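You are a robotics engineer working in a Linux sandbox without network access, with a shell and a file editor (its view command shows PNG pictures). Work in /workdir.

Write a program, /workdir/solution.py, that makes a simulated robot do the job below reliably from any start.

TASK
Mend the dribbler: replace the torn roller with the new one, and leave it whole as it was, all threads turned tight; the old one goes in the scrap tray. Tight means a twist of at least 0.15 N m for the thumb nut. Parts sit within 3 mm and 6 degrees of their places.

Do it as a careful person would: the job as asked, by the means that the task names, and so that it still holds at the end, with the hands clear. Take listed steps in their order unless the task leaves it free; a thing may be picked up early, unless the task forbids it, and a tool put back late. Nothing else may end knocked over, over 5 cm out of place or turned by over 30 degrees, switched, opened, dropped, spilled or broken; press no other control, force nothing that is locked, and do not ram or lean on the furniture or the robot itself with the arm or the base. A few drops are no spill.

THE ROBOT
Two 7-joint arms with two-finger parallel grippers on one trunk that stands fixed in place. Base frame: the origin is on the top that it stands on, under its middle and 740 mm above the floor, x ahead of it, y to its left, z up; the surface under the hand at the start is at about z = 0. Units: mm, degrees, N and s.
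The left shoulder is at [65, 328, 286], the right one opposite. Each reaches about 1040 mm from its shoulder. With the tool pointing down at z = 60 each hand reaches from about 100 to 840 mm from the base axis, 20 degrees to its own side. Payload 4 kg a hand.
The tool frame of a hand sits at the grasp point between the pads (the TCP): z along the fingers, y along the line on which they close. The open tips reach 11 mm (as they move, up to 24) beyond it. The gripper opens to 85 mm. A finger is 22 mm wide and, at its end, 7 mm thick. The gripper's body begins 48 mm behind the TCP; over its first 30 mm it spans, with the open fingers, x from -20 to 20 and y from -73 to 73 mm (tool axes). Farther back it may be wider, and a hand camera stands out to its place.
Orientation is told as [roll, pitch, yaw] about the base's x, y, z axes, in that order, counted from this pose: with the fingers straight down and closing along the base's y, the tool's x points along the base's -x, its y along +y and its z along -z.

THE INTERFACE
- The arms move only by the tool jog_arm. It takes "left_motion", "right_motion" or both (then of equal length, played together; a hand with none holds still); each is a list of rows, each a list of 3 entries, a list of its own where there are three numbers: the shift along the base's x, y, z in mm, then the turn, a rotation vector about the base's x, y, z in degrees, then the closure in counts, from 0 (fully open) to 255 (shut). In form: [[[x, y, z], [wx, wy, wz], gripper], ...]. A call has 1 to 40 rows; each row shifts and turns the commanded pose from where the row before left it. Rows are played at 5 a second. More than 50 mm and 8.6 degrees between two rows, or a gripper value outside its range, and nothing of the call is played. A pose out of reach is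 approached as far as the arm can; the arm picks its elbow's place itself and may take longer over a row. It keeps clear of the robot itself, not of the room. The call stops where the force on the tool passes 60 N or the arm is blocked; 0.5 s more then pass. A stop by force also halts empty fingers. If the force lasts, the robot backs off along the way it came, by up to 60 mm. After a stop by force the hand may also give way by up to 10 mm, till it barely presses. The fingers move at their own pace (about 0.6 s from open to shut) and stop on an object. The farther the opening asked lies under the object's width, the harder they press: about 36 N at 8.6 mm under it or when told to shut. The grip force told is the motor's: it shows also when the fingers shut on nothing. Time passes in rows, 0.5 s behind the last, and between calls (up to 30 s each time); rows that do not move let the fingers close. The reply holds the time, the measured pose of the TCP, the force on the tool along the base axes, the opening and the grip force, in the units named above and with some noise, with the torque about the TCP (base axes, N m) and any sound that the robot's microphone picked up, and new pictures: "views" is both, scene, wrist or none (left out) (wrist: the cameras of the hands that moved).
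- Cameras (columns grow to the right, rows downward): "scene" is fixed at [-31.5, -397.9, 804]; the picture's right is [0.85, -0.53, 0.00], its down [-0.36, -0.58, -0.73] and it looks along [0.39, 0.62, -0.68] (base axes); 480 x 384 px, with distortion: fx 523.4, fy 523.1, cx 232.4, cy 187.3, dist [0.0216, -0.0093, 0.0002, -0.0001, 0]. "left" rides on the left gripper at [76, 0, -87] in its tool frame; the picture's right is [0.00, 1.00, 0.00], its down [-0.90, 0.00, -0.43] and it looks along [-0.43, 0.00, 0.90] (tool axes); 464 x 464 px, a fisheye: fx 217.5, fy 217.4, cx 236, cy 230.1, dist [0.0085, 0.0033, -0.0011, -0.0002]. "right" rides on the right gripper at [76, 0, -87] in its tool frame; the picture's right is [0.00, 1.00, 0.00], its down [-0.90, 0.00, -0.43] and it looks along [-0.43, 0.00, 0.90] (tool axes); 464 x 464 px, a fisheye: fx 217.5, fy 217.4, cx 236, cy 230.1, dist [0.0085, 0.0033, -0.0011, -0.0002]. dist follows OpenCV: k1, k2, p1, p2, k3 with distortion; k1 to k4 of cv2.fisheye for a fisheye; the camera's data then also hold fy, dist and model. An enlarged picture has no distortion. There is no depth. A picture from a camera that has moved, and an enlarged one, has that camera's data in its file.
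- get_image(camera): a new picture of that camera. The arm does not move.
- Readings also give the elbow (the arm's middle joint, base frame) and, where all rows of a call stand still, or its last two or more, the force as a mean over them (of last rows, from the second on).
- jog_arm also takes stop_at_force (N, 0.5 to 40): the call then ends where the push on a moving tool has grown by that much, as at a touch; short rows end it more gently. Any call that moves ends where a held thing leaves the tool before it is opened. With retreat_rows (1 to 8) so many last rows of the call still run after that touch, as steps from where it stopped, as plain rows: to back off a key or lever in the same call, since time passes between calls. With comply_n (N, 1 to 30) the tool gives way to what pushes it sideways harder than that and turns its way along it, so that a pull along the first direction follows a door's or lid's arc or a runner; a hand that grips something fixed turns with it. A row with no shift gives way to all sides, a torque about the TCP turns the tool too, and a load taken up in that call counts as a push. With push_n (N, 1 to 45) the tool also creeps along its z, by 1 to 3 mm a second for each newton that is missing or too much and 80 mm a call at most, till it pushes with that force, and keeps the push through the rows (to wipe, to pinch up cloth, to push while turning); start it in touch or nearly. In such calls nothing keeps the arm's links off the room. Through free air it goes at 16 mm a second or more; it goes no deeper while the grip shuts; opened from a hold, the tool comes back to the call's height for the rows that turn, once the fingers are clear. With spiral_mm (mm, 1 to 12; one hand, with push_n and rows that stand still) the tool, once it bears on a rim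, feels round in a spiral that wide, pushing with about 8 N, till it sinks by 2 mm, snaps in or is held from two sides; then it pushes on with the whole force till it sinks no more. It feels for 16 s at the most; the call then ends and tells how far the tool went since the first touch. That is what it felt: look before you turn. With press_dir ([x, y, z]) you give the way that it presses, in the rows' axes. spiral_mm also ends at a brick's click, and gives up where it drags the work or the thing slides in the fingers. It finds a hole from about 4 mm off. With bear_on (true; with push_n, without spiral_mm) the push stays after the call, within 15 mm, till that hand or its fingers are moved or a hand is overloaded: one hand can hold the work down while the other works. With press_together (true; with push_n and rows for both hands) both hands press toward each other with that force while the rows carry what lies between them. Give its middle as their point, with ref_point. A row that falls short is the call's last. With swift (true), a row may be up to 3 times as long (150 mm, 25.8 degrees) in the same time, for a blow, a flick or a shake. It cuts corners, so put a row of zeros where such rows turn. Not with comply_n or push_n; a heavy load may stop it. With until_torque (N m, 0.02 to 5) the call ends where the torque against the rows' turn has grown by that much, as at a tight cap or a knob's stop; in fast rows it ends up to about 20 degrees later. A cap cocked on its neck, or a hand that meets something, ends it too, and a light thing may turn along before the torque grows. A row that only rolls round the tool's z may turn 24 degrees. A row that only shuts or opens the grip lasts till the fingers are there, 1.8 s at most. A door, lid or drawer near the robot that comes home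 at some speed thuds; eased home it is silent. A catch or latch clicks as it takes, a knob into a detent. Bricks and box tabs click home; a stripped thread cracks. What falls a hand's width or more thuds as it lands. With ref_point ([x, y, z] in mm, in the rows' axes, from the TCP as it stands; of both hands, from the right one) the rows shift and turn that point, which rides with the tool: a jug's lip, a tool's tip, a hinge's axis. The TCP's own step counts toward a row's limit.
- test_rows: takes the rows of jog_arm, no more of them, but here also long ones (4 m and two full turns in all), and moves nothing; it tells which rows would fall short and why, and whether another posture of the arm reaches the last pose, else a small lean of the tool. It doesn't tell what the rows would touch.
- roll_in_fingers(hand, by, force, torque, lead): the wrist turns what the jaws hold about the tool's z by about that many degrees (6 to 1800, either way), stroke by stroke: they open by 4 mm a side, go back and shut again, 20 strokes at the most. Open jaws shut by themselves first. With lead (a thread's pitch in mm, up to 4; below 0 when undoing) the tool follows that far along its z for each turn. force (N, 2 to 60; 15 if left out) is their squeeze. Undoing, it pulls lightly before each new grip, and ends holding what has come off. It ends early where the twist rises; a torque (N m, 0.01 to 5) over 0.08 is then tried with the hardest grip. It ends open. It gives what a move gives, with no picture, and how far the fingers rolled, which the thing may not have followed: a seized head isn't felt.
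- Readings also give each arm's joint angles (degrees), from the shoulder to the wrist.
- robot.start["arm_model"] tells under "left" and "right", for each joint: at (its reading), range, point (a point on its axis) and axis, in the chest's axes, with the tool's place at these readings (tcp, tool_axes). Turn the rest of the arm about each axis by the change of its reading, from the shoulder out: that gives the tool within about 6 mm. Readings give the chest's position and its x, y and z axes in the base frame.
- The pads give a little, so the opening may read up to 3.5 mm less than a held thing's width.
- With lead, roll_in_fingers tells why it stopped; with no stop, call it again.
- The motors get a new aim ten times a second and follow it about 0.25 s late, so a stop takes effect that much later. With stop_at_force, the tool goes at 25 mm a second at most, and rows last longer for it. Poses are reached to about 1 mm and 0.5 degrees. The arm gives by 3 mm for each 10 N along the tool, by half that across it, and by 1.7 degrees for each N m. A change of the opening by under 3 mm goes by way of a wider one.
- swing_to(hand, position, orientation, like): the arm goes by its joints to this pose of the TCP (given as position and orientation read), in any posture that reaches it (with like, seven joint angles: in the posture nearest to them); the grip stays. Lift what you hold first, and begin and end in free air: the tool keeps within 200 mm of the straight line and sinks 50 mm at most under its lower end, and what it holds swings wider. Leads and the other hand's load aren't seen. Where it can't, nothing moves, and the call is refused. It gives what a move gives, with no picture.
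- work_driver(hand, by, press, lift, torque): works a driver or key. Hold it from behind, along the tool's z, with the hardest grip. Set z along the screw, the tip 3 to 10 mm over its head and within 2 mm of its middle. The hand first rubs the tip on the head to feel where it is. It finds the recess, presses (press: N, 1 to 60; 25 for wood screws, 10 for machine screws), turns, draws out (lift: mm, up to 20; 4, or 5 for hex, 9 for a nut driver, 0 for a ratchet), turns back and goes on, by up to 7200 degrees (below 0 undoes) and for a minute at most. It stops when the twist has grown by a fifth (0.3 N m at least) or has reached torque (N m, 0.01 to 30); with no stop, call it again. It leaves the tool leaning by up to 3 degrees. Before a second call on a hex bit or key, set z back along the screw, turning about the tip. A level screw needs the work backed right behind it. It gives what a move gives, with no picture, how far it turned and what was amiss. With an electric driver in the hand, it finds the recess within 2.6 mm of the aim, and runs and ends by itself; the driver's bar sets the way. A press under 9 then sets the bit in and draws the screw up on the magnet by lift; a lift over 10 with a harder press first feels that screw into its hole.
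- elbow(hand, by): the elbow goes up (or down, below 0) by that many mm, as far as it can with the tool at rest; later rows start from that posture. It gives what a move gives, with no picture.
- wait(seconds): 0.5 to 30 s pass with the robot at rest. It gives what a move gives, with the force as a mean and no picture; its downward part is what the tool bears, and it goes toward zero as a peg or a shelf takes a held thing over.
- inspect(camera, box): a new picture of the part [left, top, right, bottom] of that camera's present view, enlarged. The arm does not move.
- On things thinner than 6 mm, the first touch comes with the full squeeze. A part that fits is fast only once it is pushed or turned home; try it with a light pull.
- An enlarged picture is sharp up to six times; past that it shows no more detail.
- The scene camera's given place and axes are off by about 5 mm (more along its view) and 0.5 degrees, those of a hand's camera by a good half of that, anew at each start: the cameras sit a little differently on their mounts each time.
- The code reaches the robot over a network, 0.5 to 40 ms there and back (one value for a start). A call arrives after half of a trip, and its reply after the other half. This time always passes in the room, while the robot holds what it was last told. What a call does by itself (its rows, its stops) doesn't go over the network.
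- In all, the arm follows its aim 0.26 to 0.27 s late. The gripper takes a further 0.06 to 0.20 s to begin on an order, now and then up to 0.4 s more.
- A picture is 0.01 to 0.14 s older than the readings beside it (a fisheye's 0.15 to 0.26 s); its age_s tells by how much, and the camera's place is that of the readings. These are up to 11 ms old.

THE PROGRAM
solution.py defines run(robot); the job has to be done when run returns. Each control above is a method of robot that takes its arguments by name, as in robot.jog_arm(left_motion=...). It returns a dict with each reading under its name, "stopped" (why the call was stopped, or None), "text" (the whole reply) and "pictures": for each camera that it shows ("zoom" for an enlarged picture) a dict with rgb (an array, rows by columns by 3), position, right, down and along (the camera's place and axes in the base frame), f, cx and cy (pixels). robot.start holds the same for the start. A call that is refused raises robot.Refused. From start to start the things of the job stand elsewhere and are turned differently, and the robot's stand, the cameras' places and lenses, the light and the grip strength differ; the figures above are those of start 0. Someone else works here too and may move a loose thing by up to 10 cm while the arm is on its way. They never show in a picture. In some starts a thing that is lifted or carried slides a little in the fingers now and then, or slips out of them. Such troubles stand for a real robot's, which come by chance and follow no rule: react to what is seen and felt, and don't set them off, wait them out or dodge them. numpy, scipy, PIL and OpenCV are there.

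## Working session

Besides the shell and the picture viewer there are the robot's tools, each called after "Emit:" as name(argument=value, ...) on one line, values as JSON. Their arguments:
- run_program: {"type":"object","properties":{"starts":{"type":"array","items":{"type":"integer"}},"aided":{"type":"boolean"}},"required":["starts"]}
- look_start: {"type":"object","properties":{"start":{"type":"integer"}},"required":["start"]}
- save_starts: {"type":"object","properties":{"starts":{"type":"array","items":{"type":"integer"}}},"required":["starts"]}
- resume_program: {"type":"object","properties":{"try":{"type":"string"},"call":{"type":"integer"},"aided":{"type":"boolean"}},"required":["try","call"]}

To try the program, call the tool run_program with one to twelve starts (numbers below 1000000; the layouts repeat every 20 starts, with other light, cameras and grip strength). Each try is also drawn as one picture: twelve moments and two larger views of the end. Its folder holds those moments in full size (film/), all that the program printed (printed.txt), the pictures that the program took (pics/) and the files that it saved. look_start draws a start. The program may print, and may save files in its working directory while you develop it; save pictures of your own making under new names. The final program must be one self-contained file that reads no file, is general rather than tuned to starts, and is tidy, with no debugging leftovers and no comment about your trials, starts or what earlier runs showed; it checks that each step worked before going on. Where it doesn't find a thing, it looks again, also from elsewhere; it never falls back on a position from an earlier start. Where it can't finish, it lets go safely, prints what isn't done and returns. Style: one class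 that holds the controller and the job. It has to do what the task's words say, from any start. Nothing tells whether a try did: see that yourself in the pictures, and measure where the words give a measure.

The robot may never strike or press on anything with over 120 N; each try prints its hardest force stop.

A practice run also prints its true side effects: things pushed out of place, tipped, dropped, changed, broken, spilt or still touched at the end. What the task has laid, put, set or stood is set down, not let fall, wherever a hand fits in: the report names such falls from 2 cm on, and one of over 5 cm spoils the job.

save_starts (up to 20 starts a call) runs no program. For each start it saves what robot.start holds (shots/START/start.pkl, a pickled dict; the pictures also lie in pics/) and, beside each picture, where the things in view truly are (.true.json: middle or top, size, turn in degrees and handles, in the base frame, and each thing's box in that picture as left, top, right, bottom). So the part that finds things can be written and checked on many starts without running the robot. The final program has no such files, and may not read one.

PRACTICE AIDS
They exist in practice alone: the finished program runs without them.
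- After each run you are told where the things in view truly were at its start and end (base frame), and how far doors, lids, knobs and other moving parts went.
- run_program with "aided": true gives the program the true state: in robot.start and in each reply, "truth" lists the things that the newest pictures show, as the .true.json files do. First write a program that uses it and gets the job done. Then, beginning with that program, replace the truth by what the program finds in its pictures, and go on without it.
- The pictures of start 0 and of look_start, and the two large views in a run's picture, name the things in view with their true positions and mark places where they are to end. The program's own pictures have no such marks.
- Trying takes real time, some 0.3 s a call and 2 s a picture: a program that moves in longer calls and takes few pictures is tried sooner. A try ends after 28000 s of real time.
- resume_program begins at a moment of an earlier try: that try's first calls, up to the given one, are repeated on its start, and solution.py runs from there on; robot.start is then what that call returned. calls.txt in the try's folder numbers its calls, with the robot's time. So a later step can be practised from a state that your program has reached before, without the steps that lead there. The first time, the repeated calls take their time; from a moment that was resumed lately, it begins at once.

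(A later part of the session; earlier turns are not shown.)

```bash
cd /workdir; ls runs/011_start0; cut -c1-210 runs/011_start0/log.txt | awk 'NR<=50' ; echo ......; grep -n "" runs/011_start0/log.txt | cut -c1-230 | awk '/seat_new_roller/&&!f{f=1} f' | head -150
```

```text
calls.txt
film
film.png
log.txt
pics
pics.pkl
printed.txt
solution.py
 > stand_aside [[False False False ... False False False]
 [False False False ... False False False]
 [False False False ... False False False]
 ...
 [False False False ... False False False]
 [False False False ... False False False]
 [False False False ... False False False]]
  #1 2 3r  [360.6, 283.7, 400.5] [0.0, 0.0, 0.0] F [-0.7, -0.2, -0.3] M [-0.01, 0.03, -0.03] w 85.3 j7 130.4 
  #2 4 10r  [235.1, 460.0, 400.4] [-0.1, 0.2, 36.0] F [0.1, 0.4, -0.4] M [-0.01, 0.03, -0.03] w 85.3 j7 120.5 
 > calibrate
  > survey 40 -50 0
   #3 6 5r  [392.6, 46.4, 330.0] [-0.1, 0.0, 0.0] F [-0.1, 0.1, -1.1] M [-0.03, 0.02, -0.02] w 85.0 j7 123.8 
   #4 get_image {'camera': 'right'}
  #5 8 5r  [393.3, 48.4, 173.7] [0.0, 0.0, 0.0] F [0.2, -0.1, -0.7] M [-0.02, -0.01, 0.01] w 85.0 j7 121.1 
  #6 inspect {'camera': 'right', 'box': [195, 80, 359, 243]}
  #7 10 4r  [385.8, 143.9, 123.5] [0.0, 0.0, 0.0] F [0.4, 0.6, -0.4] M [0.05, 0.03, 0.01] w 85.0 j7 114.1 
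  #8 inspect {'camera': 'right', 'box': [96, 78, 289, 271]}
  #9 13 13r  [310.4, 69.0, 150.3] [0.0, 0.1, -89.9] F [-0.3, -0.5, -0.5] M [0.0, 0.0, 0.0] w 85.0 j7 34.3 
  #10 inspect {'camera': 'right', 'box': [188, 87, 360, 259]}
  #11 16 13r  [323.6, 53.7, 129.0] [-0.1, 0.0, 179.9] F [0.3, 0.3, 0.1] M [0.03, 0.04, 0.01] w 85.0 j7 -37.6 
  #12 inspect {'camera': 'right', 'box': [99, 88, 288, 277]}
  #13 18 4r  [314.9, 148.3, 173.8] [0.0, 0.0, -180.0] F [0.9, 0.3, -0.2] M [-0.04, 0.0, -0.05] w 85.0 j7 -47.5 
  #14 inspect {'camera': 'right', 'box': [195, 87, 357, 249]}
  #15 21 13r  [308.7, 128.8, 150.2] [0.0, 0.0, 90.0] F [0.2, -0.2, -0.4] M [0.05, 0.04, -0.03] w 85.0 j7 -123.1 
  #16 inspect {'camera': 'right', 'box': [111, 87, 283, 259]}
     fit [ 5.01  1.18  0.06 -0.9   3.82 -1.87 -0.28  0.03  0.28] 0.81
  dribbler [360.05 100.09   0.  ] [0.   0.   0.06] mount [ 74.05  -1.6  -89.23]
     TRUTH bearing bridge [360.0, 100.0, 58.0] -90.0 0
 > survey 40 -50 0
  #17 29 35r  [401.6, 50.2, 330.2] [0.0, 0.0, -0.1] F [0.3, 0.0, -0.2] M [0.0, 0.01, 0.0] w 85.0 j7 128.1 
  #18 get_image {'camera': 'right'}
 > unscrew [372.1  54.1  55. ] [0.   0.   0.06]
  #19 31 6r  [373.7, 55.1, 119.0] [0.2, -0.1, -0.2] F [0.2, 0.5, -0.7] M [-0.01, -0.02, 0.02] w 30.6 j7 123.5 
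  #20 33 8r {'stop_at_force': 4} [372.5, 54.0, 81.9] [0.2, -0.1, -0.1] F [0.2, 0.1, 0.5] M [0.0, 0.0, 0.03] w 30.6 j7 122.7 
  #21 39 17r  [373.6, 54.1, 82.2] [0.0, 0.2, 87.5] F [-1.2, -0.4, -1.0] M [-0.02, -0.01, 0.02] w 30.6 j7 -95.6 
  #22 40 1r  [372.0, 54.2, 81.8] [0.2, 0.2, 87.6] F [-2.11, -0.21, 0.59] M [0.01, 0.04, 0.02] w 24.0 j7 -95.7 
  #23 45 14r  [372.1, 54.1, 82.4] [0.0, 0.0, 27.9] F [-5.6, -3.1, -0.2] M [-0.14, 0.02, -0.03] w 24.0 j7 111.1 
  #24 46 4r  [372.1, 54.1, 82.4] [0.1, 0.0, 27.6] F [-0.94, 0.68, -10.53] M [0.03, 0.01, 0.0] w 24.0 j7 110.9 
  #25 47 1r  [372.0, 54.1, 82.4] [0.1, 0.0, 27.5] F [-2.1, -2.0, -0.2] M [-0.04, 0.07, 0.03] w 24.0 j7 110.9 
  #26 52 17r  [372.9, 54.1, 82.9] [-0.1, 0.1, 126.7] F [0.3, -0.2, -0.3] M [0.0, 0.05, -0.03] w 30.8 j7 -59.3 
  #27 53 1r  [372.2, 53.7, 83.1] [0.1, 0.0, 126.6] F [-1.35, -0.67, 0.74] M [-0.02, 0.06, -0.01] w 23.2 j7 -59.5 
  #28 58 14r  [371.7, 53.3, 83.4] [-0.1, 0.1, 66.9] F [-4.3, -1.5, -3.2] M [-0.03, 0.03, -0.04] w 23.1 j7 146.1 
  #29 59 4r  [371.8, 53.3, 83.4] [0.1, 0.2, 66.9] F [-2.82, 1.49, -12.49] M [0.02, 0.01, 0.01] w 23.1 j7 146.3 
  #30 60 1r  [371.7, 53.3, 83.4] [0.0, 0.2, 66.9] F [-3.5, -1.9, -2.0] M [-0.02, 0.08, 0.02] w 23.1 j7 146.3 
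  #31 66 18r  [372.6, 55.0, 84.1] [0.2, 0.1, 130.2] F [0.6, 0.1, 0.1] M [0.01, -0.01, 0.01] w 31.0 j7 -57.0 
  #32 67 1r  [372.4, 53.8, 83.7] [0.4, 0.0, 130.1] F [-2.02, -1.27, 1.28] M [-0.01, 0.04, -0.01] w 23.4 j7 -56.9 
  #33 71 14r  [371.8, 53.8, 84.3] [0.0, 0.0, 70.8] F [-7.7, -4.0, 0.2] M [-0.05, 0.02, 0.0] w 23.4 j7 149.0 
  #34 73 4r  [371.8, 53.8, 84.3] [0.1, 0.1, 70.7] F [-6.37, -2.04, -9.75] M [-0.01, 0.05, -0.01] w 23.4 j7 149.2 
  #35 73 1r  [371.8, 53.8, 84.3] [0.1, 0.1, 70.7] F [-5.9, -5.5, 0.3] M [-0.12, 0.12, 0.02] w 23.4 j7 149.1 
  #36 80 18r  [372.9, 55.1, 84.4] [0.0, 0.1, 131.2] F [0.1, -0.2, -0.3] M [0.01, -0.04, 0.01] w 31.2 j7 -53.8 
......
180: > seat_new_roller
181:  > fetch new roller
182:   > survey 40 -50 0
183:    #148 334 4r  [445.1, -135.3, 116.2] [-0.2, -0.3, -89.7] F [0.2, -0.8, 0.3] M [0.0, 0.01, 0.01] w 32.2 j7 25.4 
184:    #149 337 13r  [397.5, 49.8, 329.8] [0.0, 0.0, 0.0] F [-0.7, 0.6, 0.1] M [0.02, -0.01, 0.01] w 85.0 j7 99.9 
185:    #150 get_image {'camera': 'right'}
186:   > spot_part . new roller [ 444.28 -135.98   74.42] [ -0.2  -0.3 -89.7]
187:    = [471.82  81.07  10.  ] [ 0.    0.   39.81]
188:   > plan_grasp new roller [471.82  81.07  10.  ] [ 0.    0.   39.81] .
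189:    = [471.82  81.07  27.  ] [ 0.    0.   39.81] 32
190:   #151 340 7r  [470.6, 82.6, 115.0] [0.4, 0.2, 39.6] F [-0.4, -0.3, -0.1] M [-0.01, 0.0, 0.01] w 32.5 j7 136.8 
191:   > measure new roller [471.82  81.07  10.  ] [ 0.    0.   39.81]
192:    #152 inspect {'camera': 'right', 'box': [165, 140, 302, 277]}
193:       fit [ 0.09  1.11 -2.6  -1.32 -1.29 -0.3 ] 0.93
194:       fit [ 0.06  0.05 -0.41 -2.45 -2.35 -0.01] 0.94
195:       fit [-0.33 -0.28 -0.   -0.    0.    0.01] 0.88
196:    = [471.64  81.95   9.  ] [-0.    0.   39.53]
197:       TRUTH new roller [471.0, 82.0, 9.0] 40.0 176
198:   > plan_grasp new roller [471.64  81.95   9.  ] [-0.    0.   39.53] .
199:    = [471.64  81.95  26.  ] [-0.    0.   39.53] 32
200:   #153 341 3r  [470.8, 83.1, 71.1] [0.3, 0.1, 39.6] F [-0.2, -0.6, -0.1] M [0.01, 0.0, -0.04] w 32.5 j7 135.4 
201:   > take new roller [471.64  81.95   9.  ] [-0.    0.   39.53] [471.64  81.95  26.  ] [-0.    0.   39.53]
202:    #154 344 10r {'stop_at_force': 4} [471.7, 82.2, 40.3] [-0.3, 0.1, 39.6] F [-0.4, -0.8, 1.4] M [-0.04, 0.0, 0.02] w 32.5 j7 134.2 stopped in row 9 (right hand): the force on the tool changed by as much as was asked; the com
203:    #155 345 2r  [472.7, 83.3, 70.2] [-0.1, 0.1, 39.6] F [-0.9, 0.6, 0.3] M [0.03, 0.01, 0.03] w 32.5 j7 135.4 
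204: !! Trying again: something is in the way of the fingers at the new roller.
205: > seat_new_roller
206:  > fetch new roller
207:   > survey 40 -50 0
208:    #156 346 4r  [472.9, 81.6, 115.6] [-0.2, 0.1, 39.6] F [-0.2, -0.8, 0.6] M [0.01, -0.01, -0.02] w 32.5 j7 136.9 
209:    #157 348 7r  [400.4, 50.5, 331.9] [0.3, -0.2, 0.0] F [0.4, -0.6, -0.7] M [-0.01, 0.03, 0.0] w 85.1 j7 100.0 
210:    #158 get_image {'camera': 'right'}
211:   > spot_part . new roller [471.85  82.54  70.28] [-0.26  0.1  39.6 ]
212:    = [461.79  57.18  10.  ] [ 0.    0.   54.87]
213:   > plan_grasp new roller [461.79  57.18  10.  ] [ 0.    0.   54.87] .
214: !! Trying again: there is no room for the fingers round the new roller.
215: > seat_new_roller
216:  > fetch new roller
217:   > survey 40 -50 0
218:    #159 349 2r  [399.9, 49.5, 331.0] [0.2, -0.2, 0.1] F [0.7, 0.0, 0.2] M [0.01, 0.01, -0.02] w 85.1 j7 99.9 
219:    #160 get_image {'camera': 'right'}
220:   > spot_part . new roller [400.16  50.2  330.38] [ 0.06 -0.04  0.05]
221:    = [465.92  53.02  10.  ] [ 0.    0.   57.99]
222:   > plan_grasp new roller [465.92  53.02  10.  ] [ 0.    0.   57.99] .
223:    = [465.92  53.02  27.  ] [   0.      0.   -122.01] 32
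224:   #161 354 17r  [466.0, 53.1, 114.3] [0.1, 0.0, -122.2] F [0.8, -0.5, 0.3] M [0.01, 0.03, 0.01] w 32.5 j7 -11.2 
225:   > measure new roller [465.92  53.02  10.  ] [ 0.    0.   57.99]
226:    #162 inspect {'camera': 'right', 'box': [168, 140, 305, 277]}
227:       fit [ 0.43 -1.43 -0.77  1.02  3.26  0.16] 0.89
228:       fit [-0.11 -0.19 -0.58  1.74  3.49 -0.06] 0.91
229:       fit [ 0.2   0.32 -0.   -0.    0.   -0.01] 0.89
230:    = [466.45  51.73   9.  ] [ 0.    0.   58.18]
231:       TRUTH new roller [466.0, 52.0, 9.0] 58.0 117
232:   > plan_grasp new roller [466.45  51.73   9.  ] [ 0.    0.   58.18] .
233:    = [466.45  51.73  26.  ] [   0.     -0.   -121.82] 32
234:   #163 356 3r  [466.0, 51.3, 69.7] [0.1, 0.0, -122.1] F [0.3, -0.2, 0.6] M [-0.03, 0.02, -0.02] w 32.5 j7 -13.2 
235:   > take new roller [466.45  51.73   9.  ] [ 0.    0.   58.18] [466.45  51.73  26.  ] [   0.     -0.   -121.82]
236:    #164 358 9r {'stop_at_force': 4} [465.9, 53.5, 26.0] [0.1, 0.0, -122.1] F [-0.7, 0.3, 0.1] M [0.01, 0.0, -0.01] w 32.5 j7 -14.6 
237:    #165 359 1r  [466.0, 53.5, 26.3] [0.1, 0.0, -121.8] F [0.12, 0.1, 0.09] M [-0.01, 0.01, -0.02] w 17.6 j7 -14.3 
238:   #166 360 4r  [466.6, 52.2, 50.9] [0.1, 0.0, -121.8] F [-0.7, 0.7, -0.5] M [0.03, -0.01, -0.04] w 17.6 j7 -13.8 
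239:  > bring_over [349.05 100.08  40.  ] [  0.     0.   -89.94] 15
240:   #167 362 5r  [465.5, 51.8, 116.0] [0.1, 0.0, -121.8] F [-1.0, -0.4, 0.0] M [0.01, 0.02, 0.02] w 17.6 j7 -10.9 
241:   #168 366 20r  [347.7, 99.3, 114.9] [0.2, 0.1, 90.1] F [-0.1, -0.1, -0.5] M [0.0, 0.01, 0.02] w 17.6 j7 -150.5 
242:   > measure_load
243:    #169 inspect {'camera': 'right', 'box': [145, 159, 332, 346]}
244:       fit [ 0.11  0.26  0.52 -0.   -1.01  0.07] 0.8
245:    held [-1.16  0.26 17.83] [   0.      1.01 -179.91] world [347.38 100.43  97.07] [ -0.2    0.91 -89.99]
246:       TRUTH new roller [348.0, 101.0, 98.0] -90.0 118
247:   #170 368 4r  [347.6, 99.3, 73.1] [0.1, 0.9, 90.2] F [-0.8, -0.6, -0.5] M [0.02, 0.01, 0.0] w 17.6 j7 -151.1 
248:   = [349.31  99.23  57.84] [ 0.    1.01 90.15]
249:  #171 371 12r {'stop_at_force': 3.0} [348.7, 99.6, 57.7] [0.1, 0.8, 90.1] F [0.7, 0.0, 0.2] M [0.09, -0.03, -0.05] w 17.6 j7 -151.0 stopped in row 12 (right hand): the force on the tool changed by as much as was asked; the co
250:  > check_seated new roller [349.05 100.08  40.  ] [  0.     0.   -89.94]
251:   #172 372 1r  [348.2, 99.5, 57.4] [0.1, 0.8, 90.1] F [-0.18, -0.21, 0.06] M [0.03, 0.01, -0.03] w 32.5 j7 -151.0 
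252:   #173 373 5r  [347.9, 99.2, 113.0] [0.1, 0.8, 90.1] F [0.4, 0.1, -0.2] M [0.0, 0.02, -0.02] w 32.5 j7 -150.2 
253:   > measure new roller [349.05 100.08  40.  ] [  0.     0.   -89.94]
254:    #174 inspect {'camera': 'right', 'box': [160, 147, 311, 298]}
255:       fit [-0.52 -0.13  0.41  0.4  -1.1   0.05] 0.95
256:       fit [-0.    0.02 -0.05  0.03 -0.71 -0.01] 0.95
257:    = [348.53  99.98  40.37] [  0.     0.43 -89.89]
258:       TRUTH new roller [349.0, 101.0, 40.0] -90.0 118
259: > seat_bridge
260:  > fetch bridge
261:   > survey 40 -50 0
262:    #175 374 2r  [347.9, 99.4, 115.9] [0.1, 0.8, 90.1] F [-0.7, 0.4, 0.5] M [-0.01, -0.02, 0.01] w 32.5 j7 -150.1 
263:    #176 382 35r  [399.4, 48.9, 329.9] [0.2, 0.4, -0.1] F [0.4, -0.4, 1.2] M [0.0, -0.02, -0.03] w 85.2 j7 100.7 
264:    #177 get_image {'camera': 'right'}
265:   > spot_part . bridge [348.54  99.52 112.76] [ 0.1  0.8 90.1]
266:    = [214.44  99.84   0.  ] [  0.   0. 180.]
267:   > plan_grasp bridge [214.44  99.84   0.  ] [  0.   0. 180.] .
268:    = [214.44  99.84  35.  ] [  0.   0. 180.] 46
269:   #178 388 24r  [213.8, 99.4, 116.3] [0.2, 0.2, 179.9] F [-0.7, 1.0, -0.2] M [-0.01, 0.02, 0.0] w 46.3 j7 -88.0 
270:   > measure bridge [214.44  99.84   0.  ] [  0.   0. 180.]
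271:    #179 inspect {'camera': 'right', 'box': [161, 137, 311, 287]}
272:       fit [-0.47  1.36  0.42 -0.    0.17  0.12] 1.0
273:    = [213.98 101.2    0.42] [-0.    0.17  0.12]
274:       TRUTH bearing bridge [214.0, 101.0, 13.0] -90.0 0
275:   > plan_grasp bridge [213.98 101.2    0.42] [-0.    0.17  0.12] .
276:    = [214.08 101.2   35.42] [-0.    0.17  0.12] 46
277:   #180 393 24r  [212.8, 100.5, 104.8] [0.3, 0.5, -0.1] F [0.0, -0.2, -0.1] M [0.02, 0.0, 0.0] w 46.3 j7 62.2 
278:   > measure bridge [213.98 101.2    0.42] [-0.    0.17  0.12]
279:    #181 inspect {'camera': 'right', 'box': [158, 140, 316, 298]}
280:       fit [ 0.47  0.23  0.3   0.03 -0.05 -0.1 ] 1.0
281:    = [214.45 101.43   0.73] [0.03 0.12 0.02]
282:       TRUTH bearing bridge [214.0, 101.0, 13.0] -90.0 0
283:   > plan_grasp bridge [214.45 101.43   0.73] [0.03 0.12 0.02] .
284:    = [214.52 101.42  35.73] [0.03 0.12 0.02] 46
285:   #182 394 2r  [214.6, 101.5, 80.1] [0.0, 0.3, -0.1] F [-0.5, 0.1, -1.0] M [0.01, 0.01, 0.0] w 46.3 j7 60.9 
286:   > take bridge [214.45 101.43   0.73] [0.03 0.12 0.02] [214.52 101.42  35.73] [0.03 0.12 0.02]
287:    #183 396 9r {'stop_at_force': 4} [213.1, 102.4, 35.1] [0.0, 0.3, -0.1] F [-0.5, -0.1, -1.0] M [0.03, -0.02, 0.01] w 46.3 j7 57.7 
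288:    #184 398 1r  [213.5, 103.2, 35.0] [0.0, 0.4, -0.1] F [-0.03, -0.1, 0.04] M [-0.07, -0.04, 0.03] w 29.9 j7 57.8 
289:   #185 399 4r  [214.0, 101.5, 59.8] [0.0, 0.3, -0.1] F [0.0, 0.0, 0.0] M [-0.02, 0.01, 0.01] w 29.9 j7 59.5 
290:  > bring_over [360.05 100.09  46.  ] [0.   0.   0.06] 28
291:   #186 400 4r  [213.8, 102.8, 116.5] [0.0, 0.3, -0.1] F [-0.1, 0.3, -0.6] M [-0.02, -0.02, 0.01] w 29.9 j7 63.1 
292:   #187 402 6r  [357.8, 99.6, 124.2] [0.0, 0.3, -0.1] F [-0.1, -0.3, -0.1] M [0.01, 0.0, -0.02] w 29.9 j7 84.1 
293:   > measure_load
294:    #188 inspect {'camera': 'right', 'box': [126, 147, 350, 371]}
295:       fit [ 1.16  0.14 -0.51 -0.01 -0.25  0.31] 0.8
296:    held [-0.03  0.14 33.76] [-0.04 -0.54  0.2 ] world [357.65  99.74  90.45] [ 0.04 -0.24 -0.3 ]
297:       TRUTH bearing bridge [358.0, 100.0, 102.0] -90.0 0
298:   #189 403 3r  [359.7, 100.1, 107.8] [0.0, 0.4, -0.1] F [-0.2, -0.1, -0.6] M [0.03, -0.01, 0.01] w 29.9 j7 83.1 
299:   = [360.34  99.97  79.75] [-0.04  0.54  0.25]
300:  #190 407 16r {'stop_at_force': 4} [359.5, 100.6, 80.6] [-0.1, 0.4, -0.1] F [0.7, -1.1, -0.1] M [0.08, 0.03, -0.02] w 29.9 j7 82.0 stopped in row 16 (right hand): the force on the tool changed by as much as was asked; the com
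301:  > check_seated bridge [360.05 100.09  46.  ] [0.   0.   0.06]
302:   #191 408 1r  [359.5, 100.7, 80.5] [0.0, 0.4, 0.4] F [0.14, 0.02, 0.19] M [0.01, 0.02, -0.02] w 45.4 j7 82.4 
303:   #192 410 5r  [360.1, 100.5, 135.8] [0.0, 0.3, 0.4] F [0.2, 0.5, 0.8] M [0.03, 0.03, 0.01] w 45.4 j7 85.4 
304:   > measure bridge [360.05 100.09  46.  ] [0.   0.   0.06]
305:    #193 inspect {'camera': 'right', 'box': [153, 139, 321, 308]}
306:       fit [0.32 0.79 0.19 0.   0.03 0.4 ] 0.97
307:    = [360.37 100.88  46.19] [0.01 0.03 0.46]
308:       TRUTH bearing bridge [360.0, 101.0, 58.0] -90.0 0
309: > screw_on [372.1  54.1  55. ] [0.   0.   0.06]
310:  > put_nut_on [372.1  54.1  55. ] [0.   0.   0.06]
311:   > fetch thumb nut
312:    > survey 40 -50 0
313:     #194 412 6r  [400.2, 49.3, 330.0] [0.0, 0.4, 0.4] F [0.8, -0.3, 0.3] M [0.0, 0.02, 0.02] w 85.3 j7 100.7 
314:     #195 get_image {'camera': 'right'}
315:    > spot_part . thumb nut [359.62 100.58 135.64] [-0.08  0.38  0.  ]
316:     = [372.01 235.87   0.  ] [ 0.  0. 45.]
317:    > plan_grasp thumb nut [372.01 235.87   0.  ] [ 0.  0. 45.] .
318:     = [372.01 235.87  27.5 ] [ 0.  0. 15.] 36
319:    #196 414 8r  [371.2, 236.5, 116.5] [-0.1, 0.2, 15.0] F [-0.4, -0.4, -0.7] M [0.02, -0.01, 0.01] w 35.5 j7 107.8 
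320:    > measure thumb nut [372.01 235.87   0.  ] [ 0.  0. 45.]
321:     #197 inspect {'camera': 'right', 'box': [191, 165, 281, 255]}
322:        fit [ 0.91  1.44  0.   -0.    0.    0.  ] 1.0
323:     = [372.92 237.31   0.  ] [ 0.  0. 45.]
324:        TRUTH thumb nut [372.0, 238.0, 7.0] 137.0 0
325:        TRUTH thumb nut [484.0, 3.0, 7.0] 124.0 0
326:    > plan_grasp thumb nut [372.92 237.31   0.  ] [ 0.  0. 45.] .
327:     = [372.92 237.31  27.5 ] [-0.  0. 15.] 36
328:    #198 415 3r  [371.7, 238.5, 73.1] [0.0, 0.2, 15.0] F [0.1, -0.6, -0.1] M [0.03, 0.01, 0.03] w 35.5 j7 106.7 
329:    > take thumb nut [372.92 237.31   0.  ] [ 0.  0. 45.] [372.92 237.31  27.5 ] [-0.  0. 15.]
```

```bash
cd /workdir && ls && wc -l main.py dev.py && cat build.sh && sed -n 1,420p main.py
```

```text
base.py
build.sh
dev.py
main.py
mont.py
mounts.pkl
pics
runs
shots
solution.py
start0
t1.py
t10.py
t2.py
t3.py
t4.py
t5.py
t6.py
t7.py
t8.py
t9.py
tr.py
v1.py
vis0.py
 1046 main.py
   79 dev.py
 1125 total
#!/bin/sh
cat main.py dev.py $1 > solution.py
"""Mend the dribbler: swap the torn roller for the new one and close it up again.

One hand does the work and finds everything with its own camera. Lengths are in mm, angles in
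degrees, and poses are 4 x 4 matrices in the base frame.
"""
from types import SimpleNamespace

import cv2
import numpy as np
from numpy.linalg import inv, norm
from scipy import ndimage
from scipy.spatial.transform import Rotation


# ---------------------------------------------------------------- geometry

def turn(vector):
    return Rotation.from_rotvec(vector, degrees=True).as_matrix()


def turn_vector(axes):
    return Rotation.from_matrix(axes).as_rotvec(degrees=True)


def frame(place=(0, 0, 0), axes=np.eye(3)):
    pose = np.eye(4)
    pose[:3, :3], pose[:3, 3] = axes, place
    return pose


def level(x=0., y=0., z=0., yaw=0.):
    return frame((x, y, z), turn([0, 0, yaw]))


def apply(pose, points):
    return np.asarray(points, float) @ pose[:3, :3].T + pose[:3, 3]


def heading(pose):
    """Direction of the pose's x axis about the vertical."""
    return np.degrees(np.arctan2(pose[1, 0], pose[0, 0]))


def wrap(angle):
    return (angle + 180) % 360 - 180


def gap(a, b):
    """Level distance between two poses."""
    return norm(a[:2, 3] - b[:2, 3])


def nudged(pose, change, axes=np.eye(3)):
    """The pose shifted by change[:3] and turned in place by change[3:], both along the axes."""
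    return frame(pose[:3, 3] + axes @ change[:3], turn(axes @ change[3:]) @ pose[:3, :3])


def unrolled(pose, up):
    """The pose turned about its own x axis till its z axis is as near to up as it gets."""
    side = np.cross(up, pose[:3, 0])
    side /= norm(side)
    return frame(pose[:3, 3], np.column_stack([pose[:3, 0], side, np.cross(pose[:3, 0], side)]))


def box(x0, x1, y0, y1, z0, z1):
    return np.array([[x, y, z] for x in (x0, x1) for y in (y0, y1) for z in (z0, z1)], float)


def ring(radius, z):
    angle = np.radians(np.arange(0, 360, 12))
    return np.column_stack([radius * np.cos(angle), radius * np.sin(angle), np.full(len(angle), z)])


# ---------------------------------------------------------------- the hand and the dribbler

DOWN = frame(axes=np.diag([-1., 1., -1.]))      # the tool with its fingers straight down
UP = np.array([0., 0., 1.])
STILL = [0., 0., 0.]
SHUT, WIDE = 0., 85.
TIP = 23.3                                      # how far the fingertips reach beyond the TCP
WRIST_SWING = 150.                              # the last joint works between plus and minus this


def finger_points(opening, side, back):
    """Points in one finger and its links, in the tool frame, up to `back` behind the TCP."""
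    behind = np.arange(-TIP, back, 3.2)
    knots = [-TIP, -17.2, -17, 25, 48, 75]
    half = np.interp(behind, knots, [11, 11, 11, 14, 20, 38])
    thick = np.interp(behind, knots, [7.5, 7.5, 13.5, 32, 50, 54])
    return np.array([[x * w, side * (opening / 2 + y * t), -z]
                     for z, w, t in zip(behind, half, thick)
                     for x in np.linspace(-1, 1, 7) for y in np.linspace(0, 1, 5)])


def hand_points(opening):
    camera_body = [[x, y, -68] for x in range(20, 101, 8) for y in range(-24, 25, 8)]
    return np.vstack([finger_points(opening, 1, 75), finger_points(opening, -1, 75), camera_body])


# The dribbler's frame lies on the table under the bridge's middle, with x towards the studs.
PLATE = box(-55, 45, -80, 80, 0, 8)
CHEEKS = [box(-25, 24, 40, 52, 0, 46), box(-25, 24, -52, -40, 0, 46)]
STUDS = [box(9, 15, 43, 49, 0, 68), box(9, 15, -49, -43, 0, 68)]
DRIVE = [box(-5, 11, -28, 13, 0, 32), box(-9, 15, -38, -24, 0, 36)]
BODY = [PLATE, *CHEEKS, *STUDS, *DRIVE]
ROLLER_SEAT = level(-11, 0, 40, -90)            # a roller's x axis points to its gear
BRIDGE_SEAT = level(z=46)
NUT_SEATS = [level(12, -46, 55), level(12, 46, 55)]
THREAD_RISE = 5.                                # a nut's height over its seat where the thread begins
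PITCH = 0.8
TIGHT = 0.23                                    # N m, with a margin over the 0.15 asked for
RUBBER = (-36.5, 30.5)                          # the ends of the rubber along a roller
LEAFLET_SLOPE, LEAFLET_DEPTH = 265 / 193, 200.


# ---------------------------------------------------------------- colours

def chroma(rgb, tint=(0., 0.)):
    """Red and blue against green, as logarithms counted from the table's tint, and lightness."""
    logs = np.log(np.asarray(rgb, np.float32) + 8)
    return SimpleNamespace(r=logs[..., 0] - logs[..., 1] - tint[0],
                           b=logs[..., 2] - logs[..., 1] - tint[1], light=logs.max(-1))


def table_tint(picture):
    c = chroma(picture['rgb'][60:250, 100:360])
    table = (c.r < -.04) & (c.b < -.12) & (c.light > 4)
    return np.median(c.r[table]), np.median(c.b[table])


def ramp(value, low, high):
    return np.clip((value - low) / (high - low), 0, 1)


def not_table(c):
    return ramp(np.hypot(c.r, c.b), .04, .24)


def warm(c):
    return ramp(c.r, .05, .32)


def wooden(c):
    return (c.r > .2) & (c.r < .65) & (c.b > -.4) & (c.b < 0)


def pale(c):
    return (abs(c.r - .23) < .15) & (abs(c.b - .2) < .2)


def blue(c):
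    return ramp(c.b - c.r, 0, .6)


def red(c):
    return ramp(c.r, .6, 1) * ramp(c.b, -.4, -.15)


def orange(c):
    return ramp(c.r, .38, .72) * ramp(-c.b, .15, .45) * ramp(c.r + .5 * c.b, .05, .3)


def brass(c):
    return ramp(-c.b, .3, .55) * ramp(c.r + .5 * c.b, .3, .15)


def dark(c):
    return -c.light / .8


# ---------------------------------------------------------------- pictures

def camera(picture, pose, tint):
    return SimpleNamespace(
        rgb=picture['rgb'].astype(np.float32), pose=pose, tint=tint, hidden=None,
        f=np.array([picture['f'], picture.get('fy', picture['f'])]),
        centre=np.array([picture['cx'], picture['cy']]),
        dist=picture['dist'] if picture.get('model') == 'fisheye' else None)


def given_pose(picture):
    axes = np.column_stack([picture[name] for name in ('right', 'down', 'along')])
    return frame(picture['position'], Rotation.from_matrix(axes).as_matrix())


def project(cam, points):
    q = (np.asarray(points, float) - cam.pose[:3, 3]) @ cam.pose[:3, :3]
    if cam.dist is None:
        return q[..., :2] / np.maximum(q[..., 2:], 1) * cam.f + cam.centre
    radius = np.hypot(q[..., 0], q[..., 1]) + 1e-9
    angle = np.arctan2(radius, q[..., 2])
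    bent = angle * np.polyval([*cam.dist[::-1], 1], angle ** 2)
    return q[..., :2] * (bent / radius)[..., None] * cam.f + cam.centre


def sample(image, px):
    px = np.asarray(px, np.float32)
    return cv2.remap(image, px[..., 0], px[..., 1], cv2.INTER_LINEAR)


def colours(cam, points):
    """The chroma that the picture shows at a list of points."""
    return chroma(sample(cam.rgb, project(cam, points)[None])[0], cam.tint)


def visible(cam, px):
    return sample(cam.hidden, px) + (sample(np.ones_like(cam.hidden), px) == 0) == 0


def fill_hull(mask, px):
    cv2.fillConvexPoly(mask, cv2.convexHull(np.round(px).astype(np.int32)), 1)
    return mask


# ---------------------------------------------------------------- fitting outlines

def convex_outline(corners, colour, keep=None):
    def rim(cam, pose):
        px = project(cam, apply(pose, corners)).astype(np.float32)
        return corners[cv2.convexHull(px, returnPoints=False).ravel()]
    return SimpleNamespace(rim=rim, colour=colour, keep=keep)


def rubber_rim(cam, pose):
    """The border of a roller's rubber as the camera sees it; the gear hides one end face."""
    eye = apply(inv(pose), cam.pose[:3, 3])
    half = np.arccos(9 / np.hypot(eye[1], eye[2]))
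    plain_end = 2 * np.pi - half if eye[0] < RUBBER[0] else -half
    angle = np.arctan2(eye[2], eye[1]) + np.r_[np.linspace(-half, half, 16), np.linspace(half, plain_end, 16)]
    return np.column_stack([np.repeat(RUBBER[::-1], 16), 9 * np.cos(angle), 9 * np.sin(angle)])


PLATE_OUTLINE = convex_outline(PLATE, warm)
BRIDGE_OUTLINE = convex_outline(box(-22.9, 22.9, -53.9, 53.9, 6, 9), blue,
                                keep=lambda p: (p[:, 2] > 8.9) | (abs(p[:, 1]) < 32))
RUBBER_OUTLINE = SimpleNamespace(rim=rubber_rim, colour=orange, keep=None)
NUT_OUTLINE = convex_outline(np.vstack([ring(11.7, 4), ring(11.7, 14)]), not_table)
BORE_OUTLINE = convex_outline(ring(2.9, 14), dark)


def trace(cam, pose, outline, reach):
    """Seeks the outline's edge within `reach` pixels of where the pose puts it.

    Gives the points of the outline that were matched, their normals and matches in the picture,
    and how many points were in view.
    """
    rim = outline.rim(cam, pose)
    px = project(cam, apply(pose, rim))
    side = np.roll(px, -1, 0) - px
    length = norm(side, axis=1)
    ends = np.cumsum(length)
    along = np.arange(1.5, ends[-1], 3)
    k = np.searchsorted(ends, along)
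    points = rim[k] + (np.roll(rim, -1, 0) - rim)[k] * (1 - (ends[k] - along) / length[k])[:, None]
    outward = np.sign(np.sum(px[:, 0] * side[:, 1] - px[:, 1] * side[:, 0]))
    normals = outward * side[k, ::-1] * [1, -1] / length[k, None]
    px = project(cam, apply(pose, points))

    offsets = np.arange(-reach - 3, reach + 3.1, .5)
    rays = px[:, None] + normals[:, None] * offsets[:, None]
    rgb = sample(cam.rgb, rays)
    score = outline.colour(chroma(rgb, cam.tint))
    fall = score[:, 4:-6] - score[:, 6:-4] + .5 * (score[:, :-10] - score[:, 10:])
    best = np.argmax(fall[:, 1:-1] - .1 * abs(offsets[6:-6]) / reach, 1) + 6
    window = np.arange(len(px))[:, None], best[:, None] + np.arange(-6, 7)
    rgb, score = rgb[window], score[window]
    inner, outer = rgb[:, :2].mean(1), rgb[:, -2:].mean(1)
    contrast = np.maximum(np.sum((inner - outer) ** 2, 1), 1)
    share = np.einsum('nkc,nc->nk', rgb[:, 2:-2] - outer[:, None], inner - outer) / contrast[:, None]
    matches = px + normals * (offsets[best] - 2.25 + .5 * np.clip(share, 0, 1).sum(1))[:, None]

    shown = visible(cam, px[None])[0] & (outline.keep(points) if outline.keep else True)
    good = shown & visible(cam, rays[window]).all(1) & (score[:, :2].mean(1) - score[:, -2:].mean(1) > .45)
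    return points[good], normals[good], matches[good], shown.sum()


def fit(scene, spread, reaches=(24, 12, 6, 3)):
    """Finds the numbers x that lay scene(x), a list of (camera, pose, outline), on the pictures.

    spread tells how far each number may be from zero. Also gives the share of the edges that fit.
    """
    x, stiffness = np.zeros(len(spread)), 1 / np.square(spread)
    for reach in reaches:
        traced = [trace(*item, reach) for item in scene(x)]

        def misses(trial):
            return np.concatenate([np.sum((project(cam, apply(pose, points)) - matches) * normals, 1)
                                   for (cam, pose, _), (points, normals, matches, _) in zip(scene(trial), traced)])

        for scale in (reach, reach / 2, reach / 4, reach / 4):
            miss = misses(x)
            slope = np.column_stack([(misses(x + step) - miss) * 100 for step in np.eye(len(x)) / 100])
            weighted = slope.T / (1 + (miss / scale) ** 2)
            x = x - np.linalg.solve(weighted @ slope + np.diag(stiffness), weighted @ miss + stiffness * x)
    return x, np.sum(abs(misses(x)) < 2) / max(sum(item[3] for item in traced), 20)


def fit_pose(cam, guess, outline, spread, axes=np.eye(3), reaches=(24, 12, 6, 3)):
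    change, quality = fit(lambda x: [(cam, nudged(guess, x, axes), outline)], spread, reaches)
    return nudged(guess, change, axes), quality


def gear_ahead(cam, roller):
    """Whether the gear is at that end of the rubber to which the roller's x axis points."""
    eye = apply(inv(roller), cam.pose[:3, 3])
    angle = np.arctan2(eye[2], eye[1]) + np.linspace(-1.1, 1.1, 15)
    band = np.array([[s, 8.5 * np.cos(a), 8.5 * np.sin(a)] for s in (2, 3.5, 5) for a in angle])
    ahead = colours(cam, apply(roller, band + [RUBBER[1], 0, 0]))
    behind = colours(cam, apply(roller, band * [-1, 1, 1] + [RUBBER[0], 0, 0]))
    return brass(ahead).mean() >= brass(behind).mean()


def holes_ahead(cam, bridge, x):
    """Whether the blue is broken, by holes or nuts, on the side to which the x axis points."""
    spots = np.vstack([ring(r, 9) + [x, y, 0] for r in (.7, 1.8) for y in (-46, 46)])
    ahead, behind = (colours(cam, apply(bridge, spots * [side, 1, 1])) for side in (1, -1))
    return np.mean(blue(ahead) * np.exp(ahead.light)) < np.mean(blue(behind) * np.exp(behind.light))


# ---------------------------------------------------------------- the table from above

CELL = 2.
GRID = np.stack(np.meshgrid(np.arange(0, 820, CELL), np.arange(-680, 680, CELL), [0.], indexing='ij'), -1)[:, :, 0]


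def cells(points):
    index = np.round((points[..., :2] - GRID[0, 0, :2]) / CELL).astype(int)
    return tuple(np.clip(index[..., k], 0, GRID.shape[k] - 1) for k in (0, 1))


def footprint(points):
    return fill_hull(np.zeros(GRID.shape[:2], np.uint8), np.column_stack(cells(points)[::-1])) > 0


def shadow(view, points):
    """The cells that a convex thing covers in a view from above, with a small rim."""
    dropped = view.eye + (points - view.eye) * (view.eye[2] / (view.eye[2] - points[:, 2:]))
    return ndimage.binary_dilation(footprint(dropped), iterations=2)


def from_above(cam, laden=False):
    """Lays a fisheye picture on the table, and tells what stands on the table from what does not."""
    px = project(cam, GRID)
    off = px - cam.centre
    seen = (off[..., 1] < 20) & (norm(off, axis=-1) < 238) & (abs(off) < 224).all(-1)
    if laden:
        seen &= (off[..., 1] < -75) | (abs(off[..., 0]) > 115)
    c = chroma(sample(cam.rgb, px), cam.tint)
    bare = seen & (not_table(c) < .5) & (c.light > 3.4)
    labels, _ = ndimage.label(ndimage.binary_opening(seen & (bare | ~pale(c))))
    mostly_table = np.flatnonzero(np.bincount(labels[bare & (labels > 0)], minlength=1) > 1500)
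    table = ndimage.binary_fill_holes(np.isin(labels, mostly_table))
    return SimpleNamespace(cam=cam, eye=cam.pose[:3, 3], c=c, seen=seen, table=table, bare=bare & table)


def patches(view, mask, z, lengths, widths):
    """The level poses, x along the length, of the patches of this size, taken to be at height z."""
    found = []
    for border in cv2.findContours((mask & view.table).astype(np.uint8), cv2.RETR_LIST, cv2.CHAIN_APPROX_NONE)[0]:
        spots = view.eye + (GRID[border[:, 0, 1], border[:, 0, 0]] - view.eye) * (1 - z / view.eye[2])
        (x, y), (length, width), yaw = cv2.minAreaRect(spots[:, :2].astype(np.float32))
        if length < width:
            length, width, yaw = width, length, yaw + 90
        outer = cv2.contourArea(border, oriented=True) < 0
        if outer and lengths[0] < length + CELL < lengths[1] and widths[0] < width + CELL < widths[1]:
            found.append(level(x, y, z, yaw))
    return found


def spot_dribbler(view):
    """The dribbler is a blue bar on a wooden plate with table round it, unlike its printed likeness."""
    for bar in patches(view, blue(view.c) > .6, 55, (88, 125), (36, 62)):
        pose = level(*bar[:2, 3], 0, heading(bar) + 90)
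        if not holes_ahead(view.cam, pose @ BRIDGE_SEAT, 15):
            pose = pose @ level(yaw=180)
        plate = footprint(apply(pose, PLATE))
        around = footprint(apply(pose, box(-80, 70, -105, 105, 0, 0))) & ~plate
        if wooden(view.c)[plate].mean() > .2 and view.bare[around].mean() > .3:
            return pose
    return None


def spot_leaflet(view, near):
    """The footprint of the leaning leaflet, from the longest straight border of the table nearby."""
    border = GRID[view.table & ndimage.binary_dilation(view.seen & ~view.table)][:, :2] - near[:2, 3]
    close = border[norm(border, axis=1) < 300]
    normals = ring(1, 0)[:1, :2] @ turn(np.outer(np.arange(360), UP))[:, :2, :2]
    votes = np.array([np.histogram(close @ normal[0], np.arange(40, 305, 5))[0] for normal in normals])
    which, depth = np.unravel_index(votes.argmax(), votes.shape)
    if votes.max() < 35:
        return None
    pose = level(*near[:2, 3], 0, np.degrees(np.arctan2(*normals[which, 0, ::-1]))) @ level(42.5 + 5 * depth)
    local = apply(inv(pose), np.column_stack([border + near[:2, 3], np.zeros(len(border))]))
    along = np.sort(local[abs(local[:, 0]) < 6, 1])
    run = max(np.split(along, np.flatnonzero(np.diff(along) > 110) + 1), key=len)
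    return SimpleNamespace(pose=pose, span=(run[0] - 6, run[-1] + 6))


# ---------------------------------------------------------------- the loose parts

def part(name, width, opening, hold, rest, bounds, room):
    """width: between the pads; opening: to take it; hold: the TCP's height over its origin;
    rest: its origin's height over what it lies on; room: the bare table that it needs round it."""
    return SimpleNamespace(name=name, width=width, opening=opening, hold=hold, rest=rest, bounds=bounds, room=room)


NUT = part('thumb nut', 24, 36, 27.5, 0, box(-12, 12, -12, 12, 0, 14), 55)
BRIDGE = part('bridge', 30, 46, 35, 0, box(-23, 23, -54, 54, 0, 25), 88)
NEW_ROLLER = part('new roller', 18, 32, 17, 9, box(-53, 53, -9, 9, -9, 9), 78)
TORN_ROLLER = part('torn roller', 18, 32, 17, 9, NEW_ROLLER.bounds, 78)
ROLLER_REVERSED = level(sum(RUBBER), 0, 0, 180)     # the same rubber with the gear at its other end


class DribblerMender:
    """Moves the arms and does the job.

    A LookupError means that a part is not where it should be, and the step is tried again;
    a RuntimeError ends the job.
    """
```

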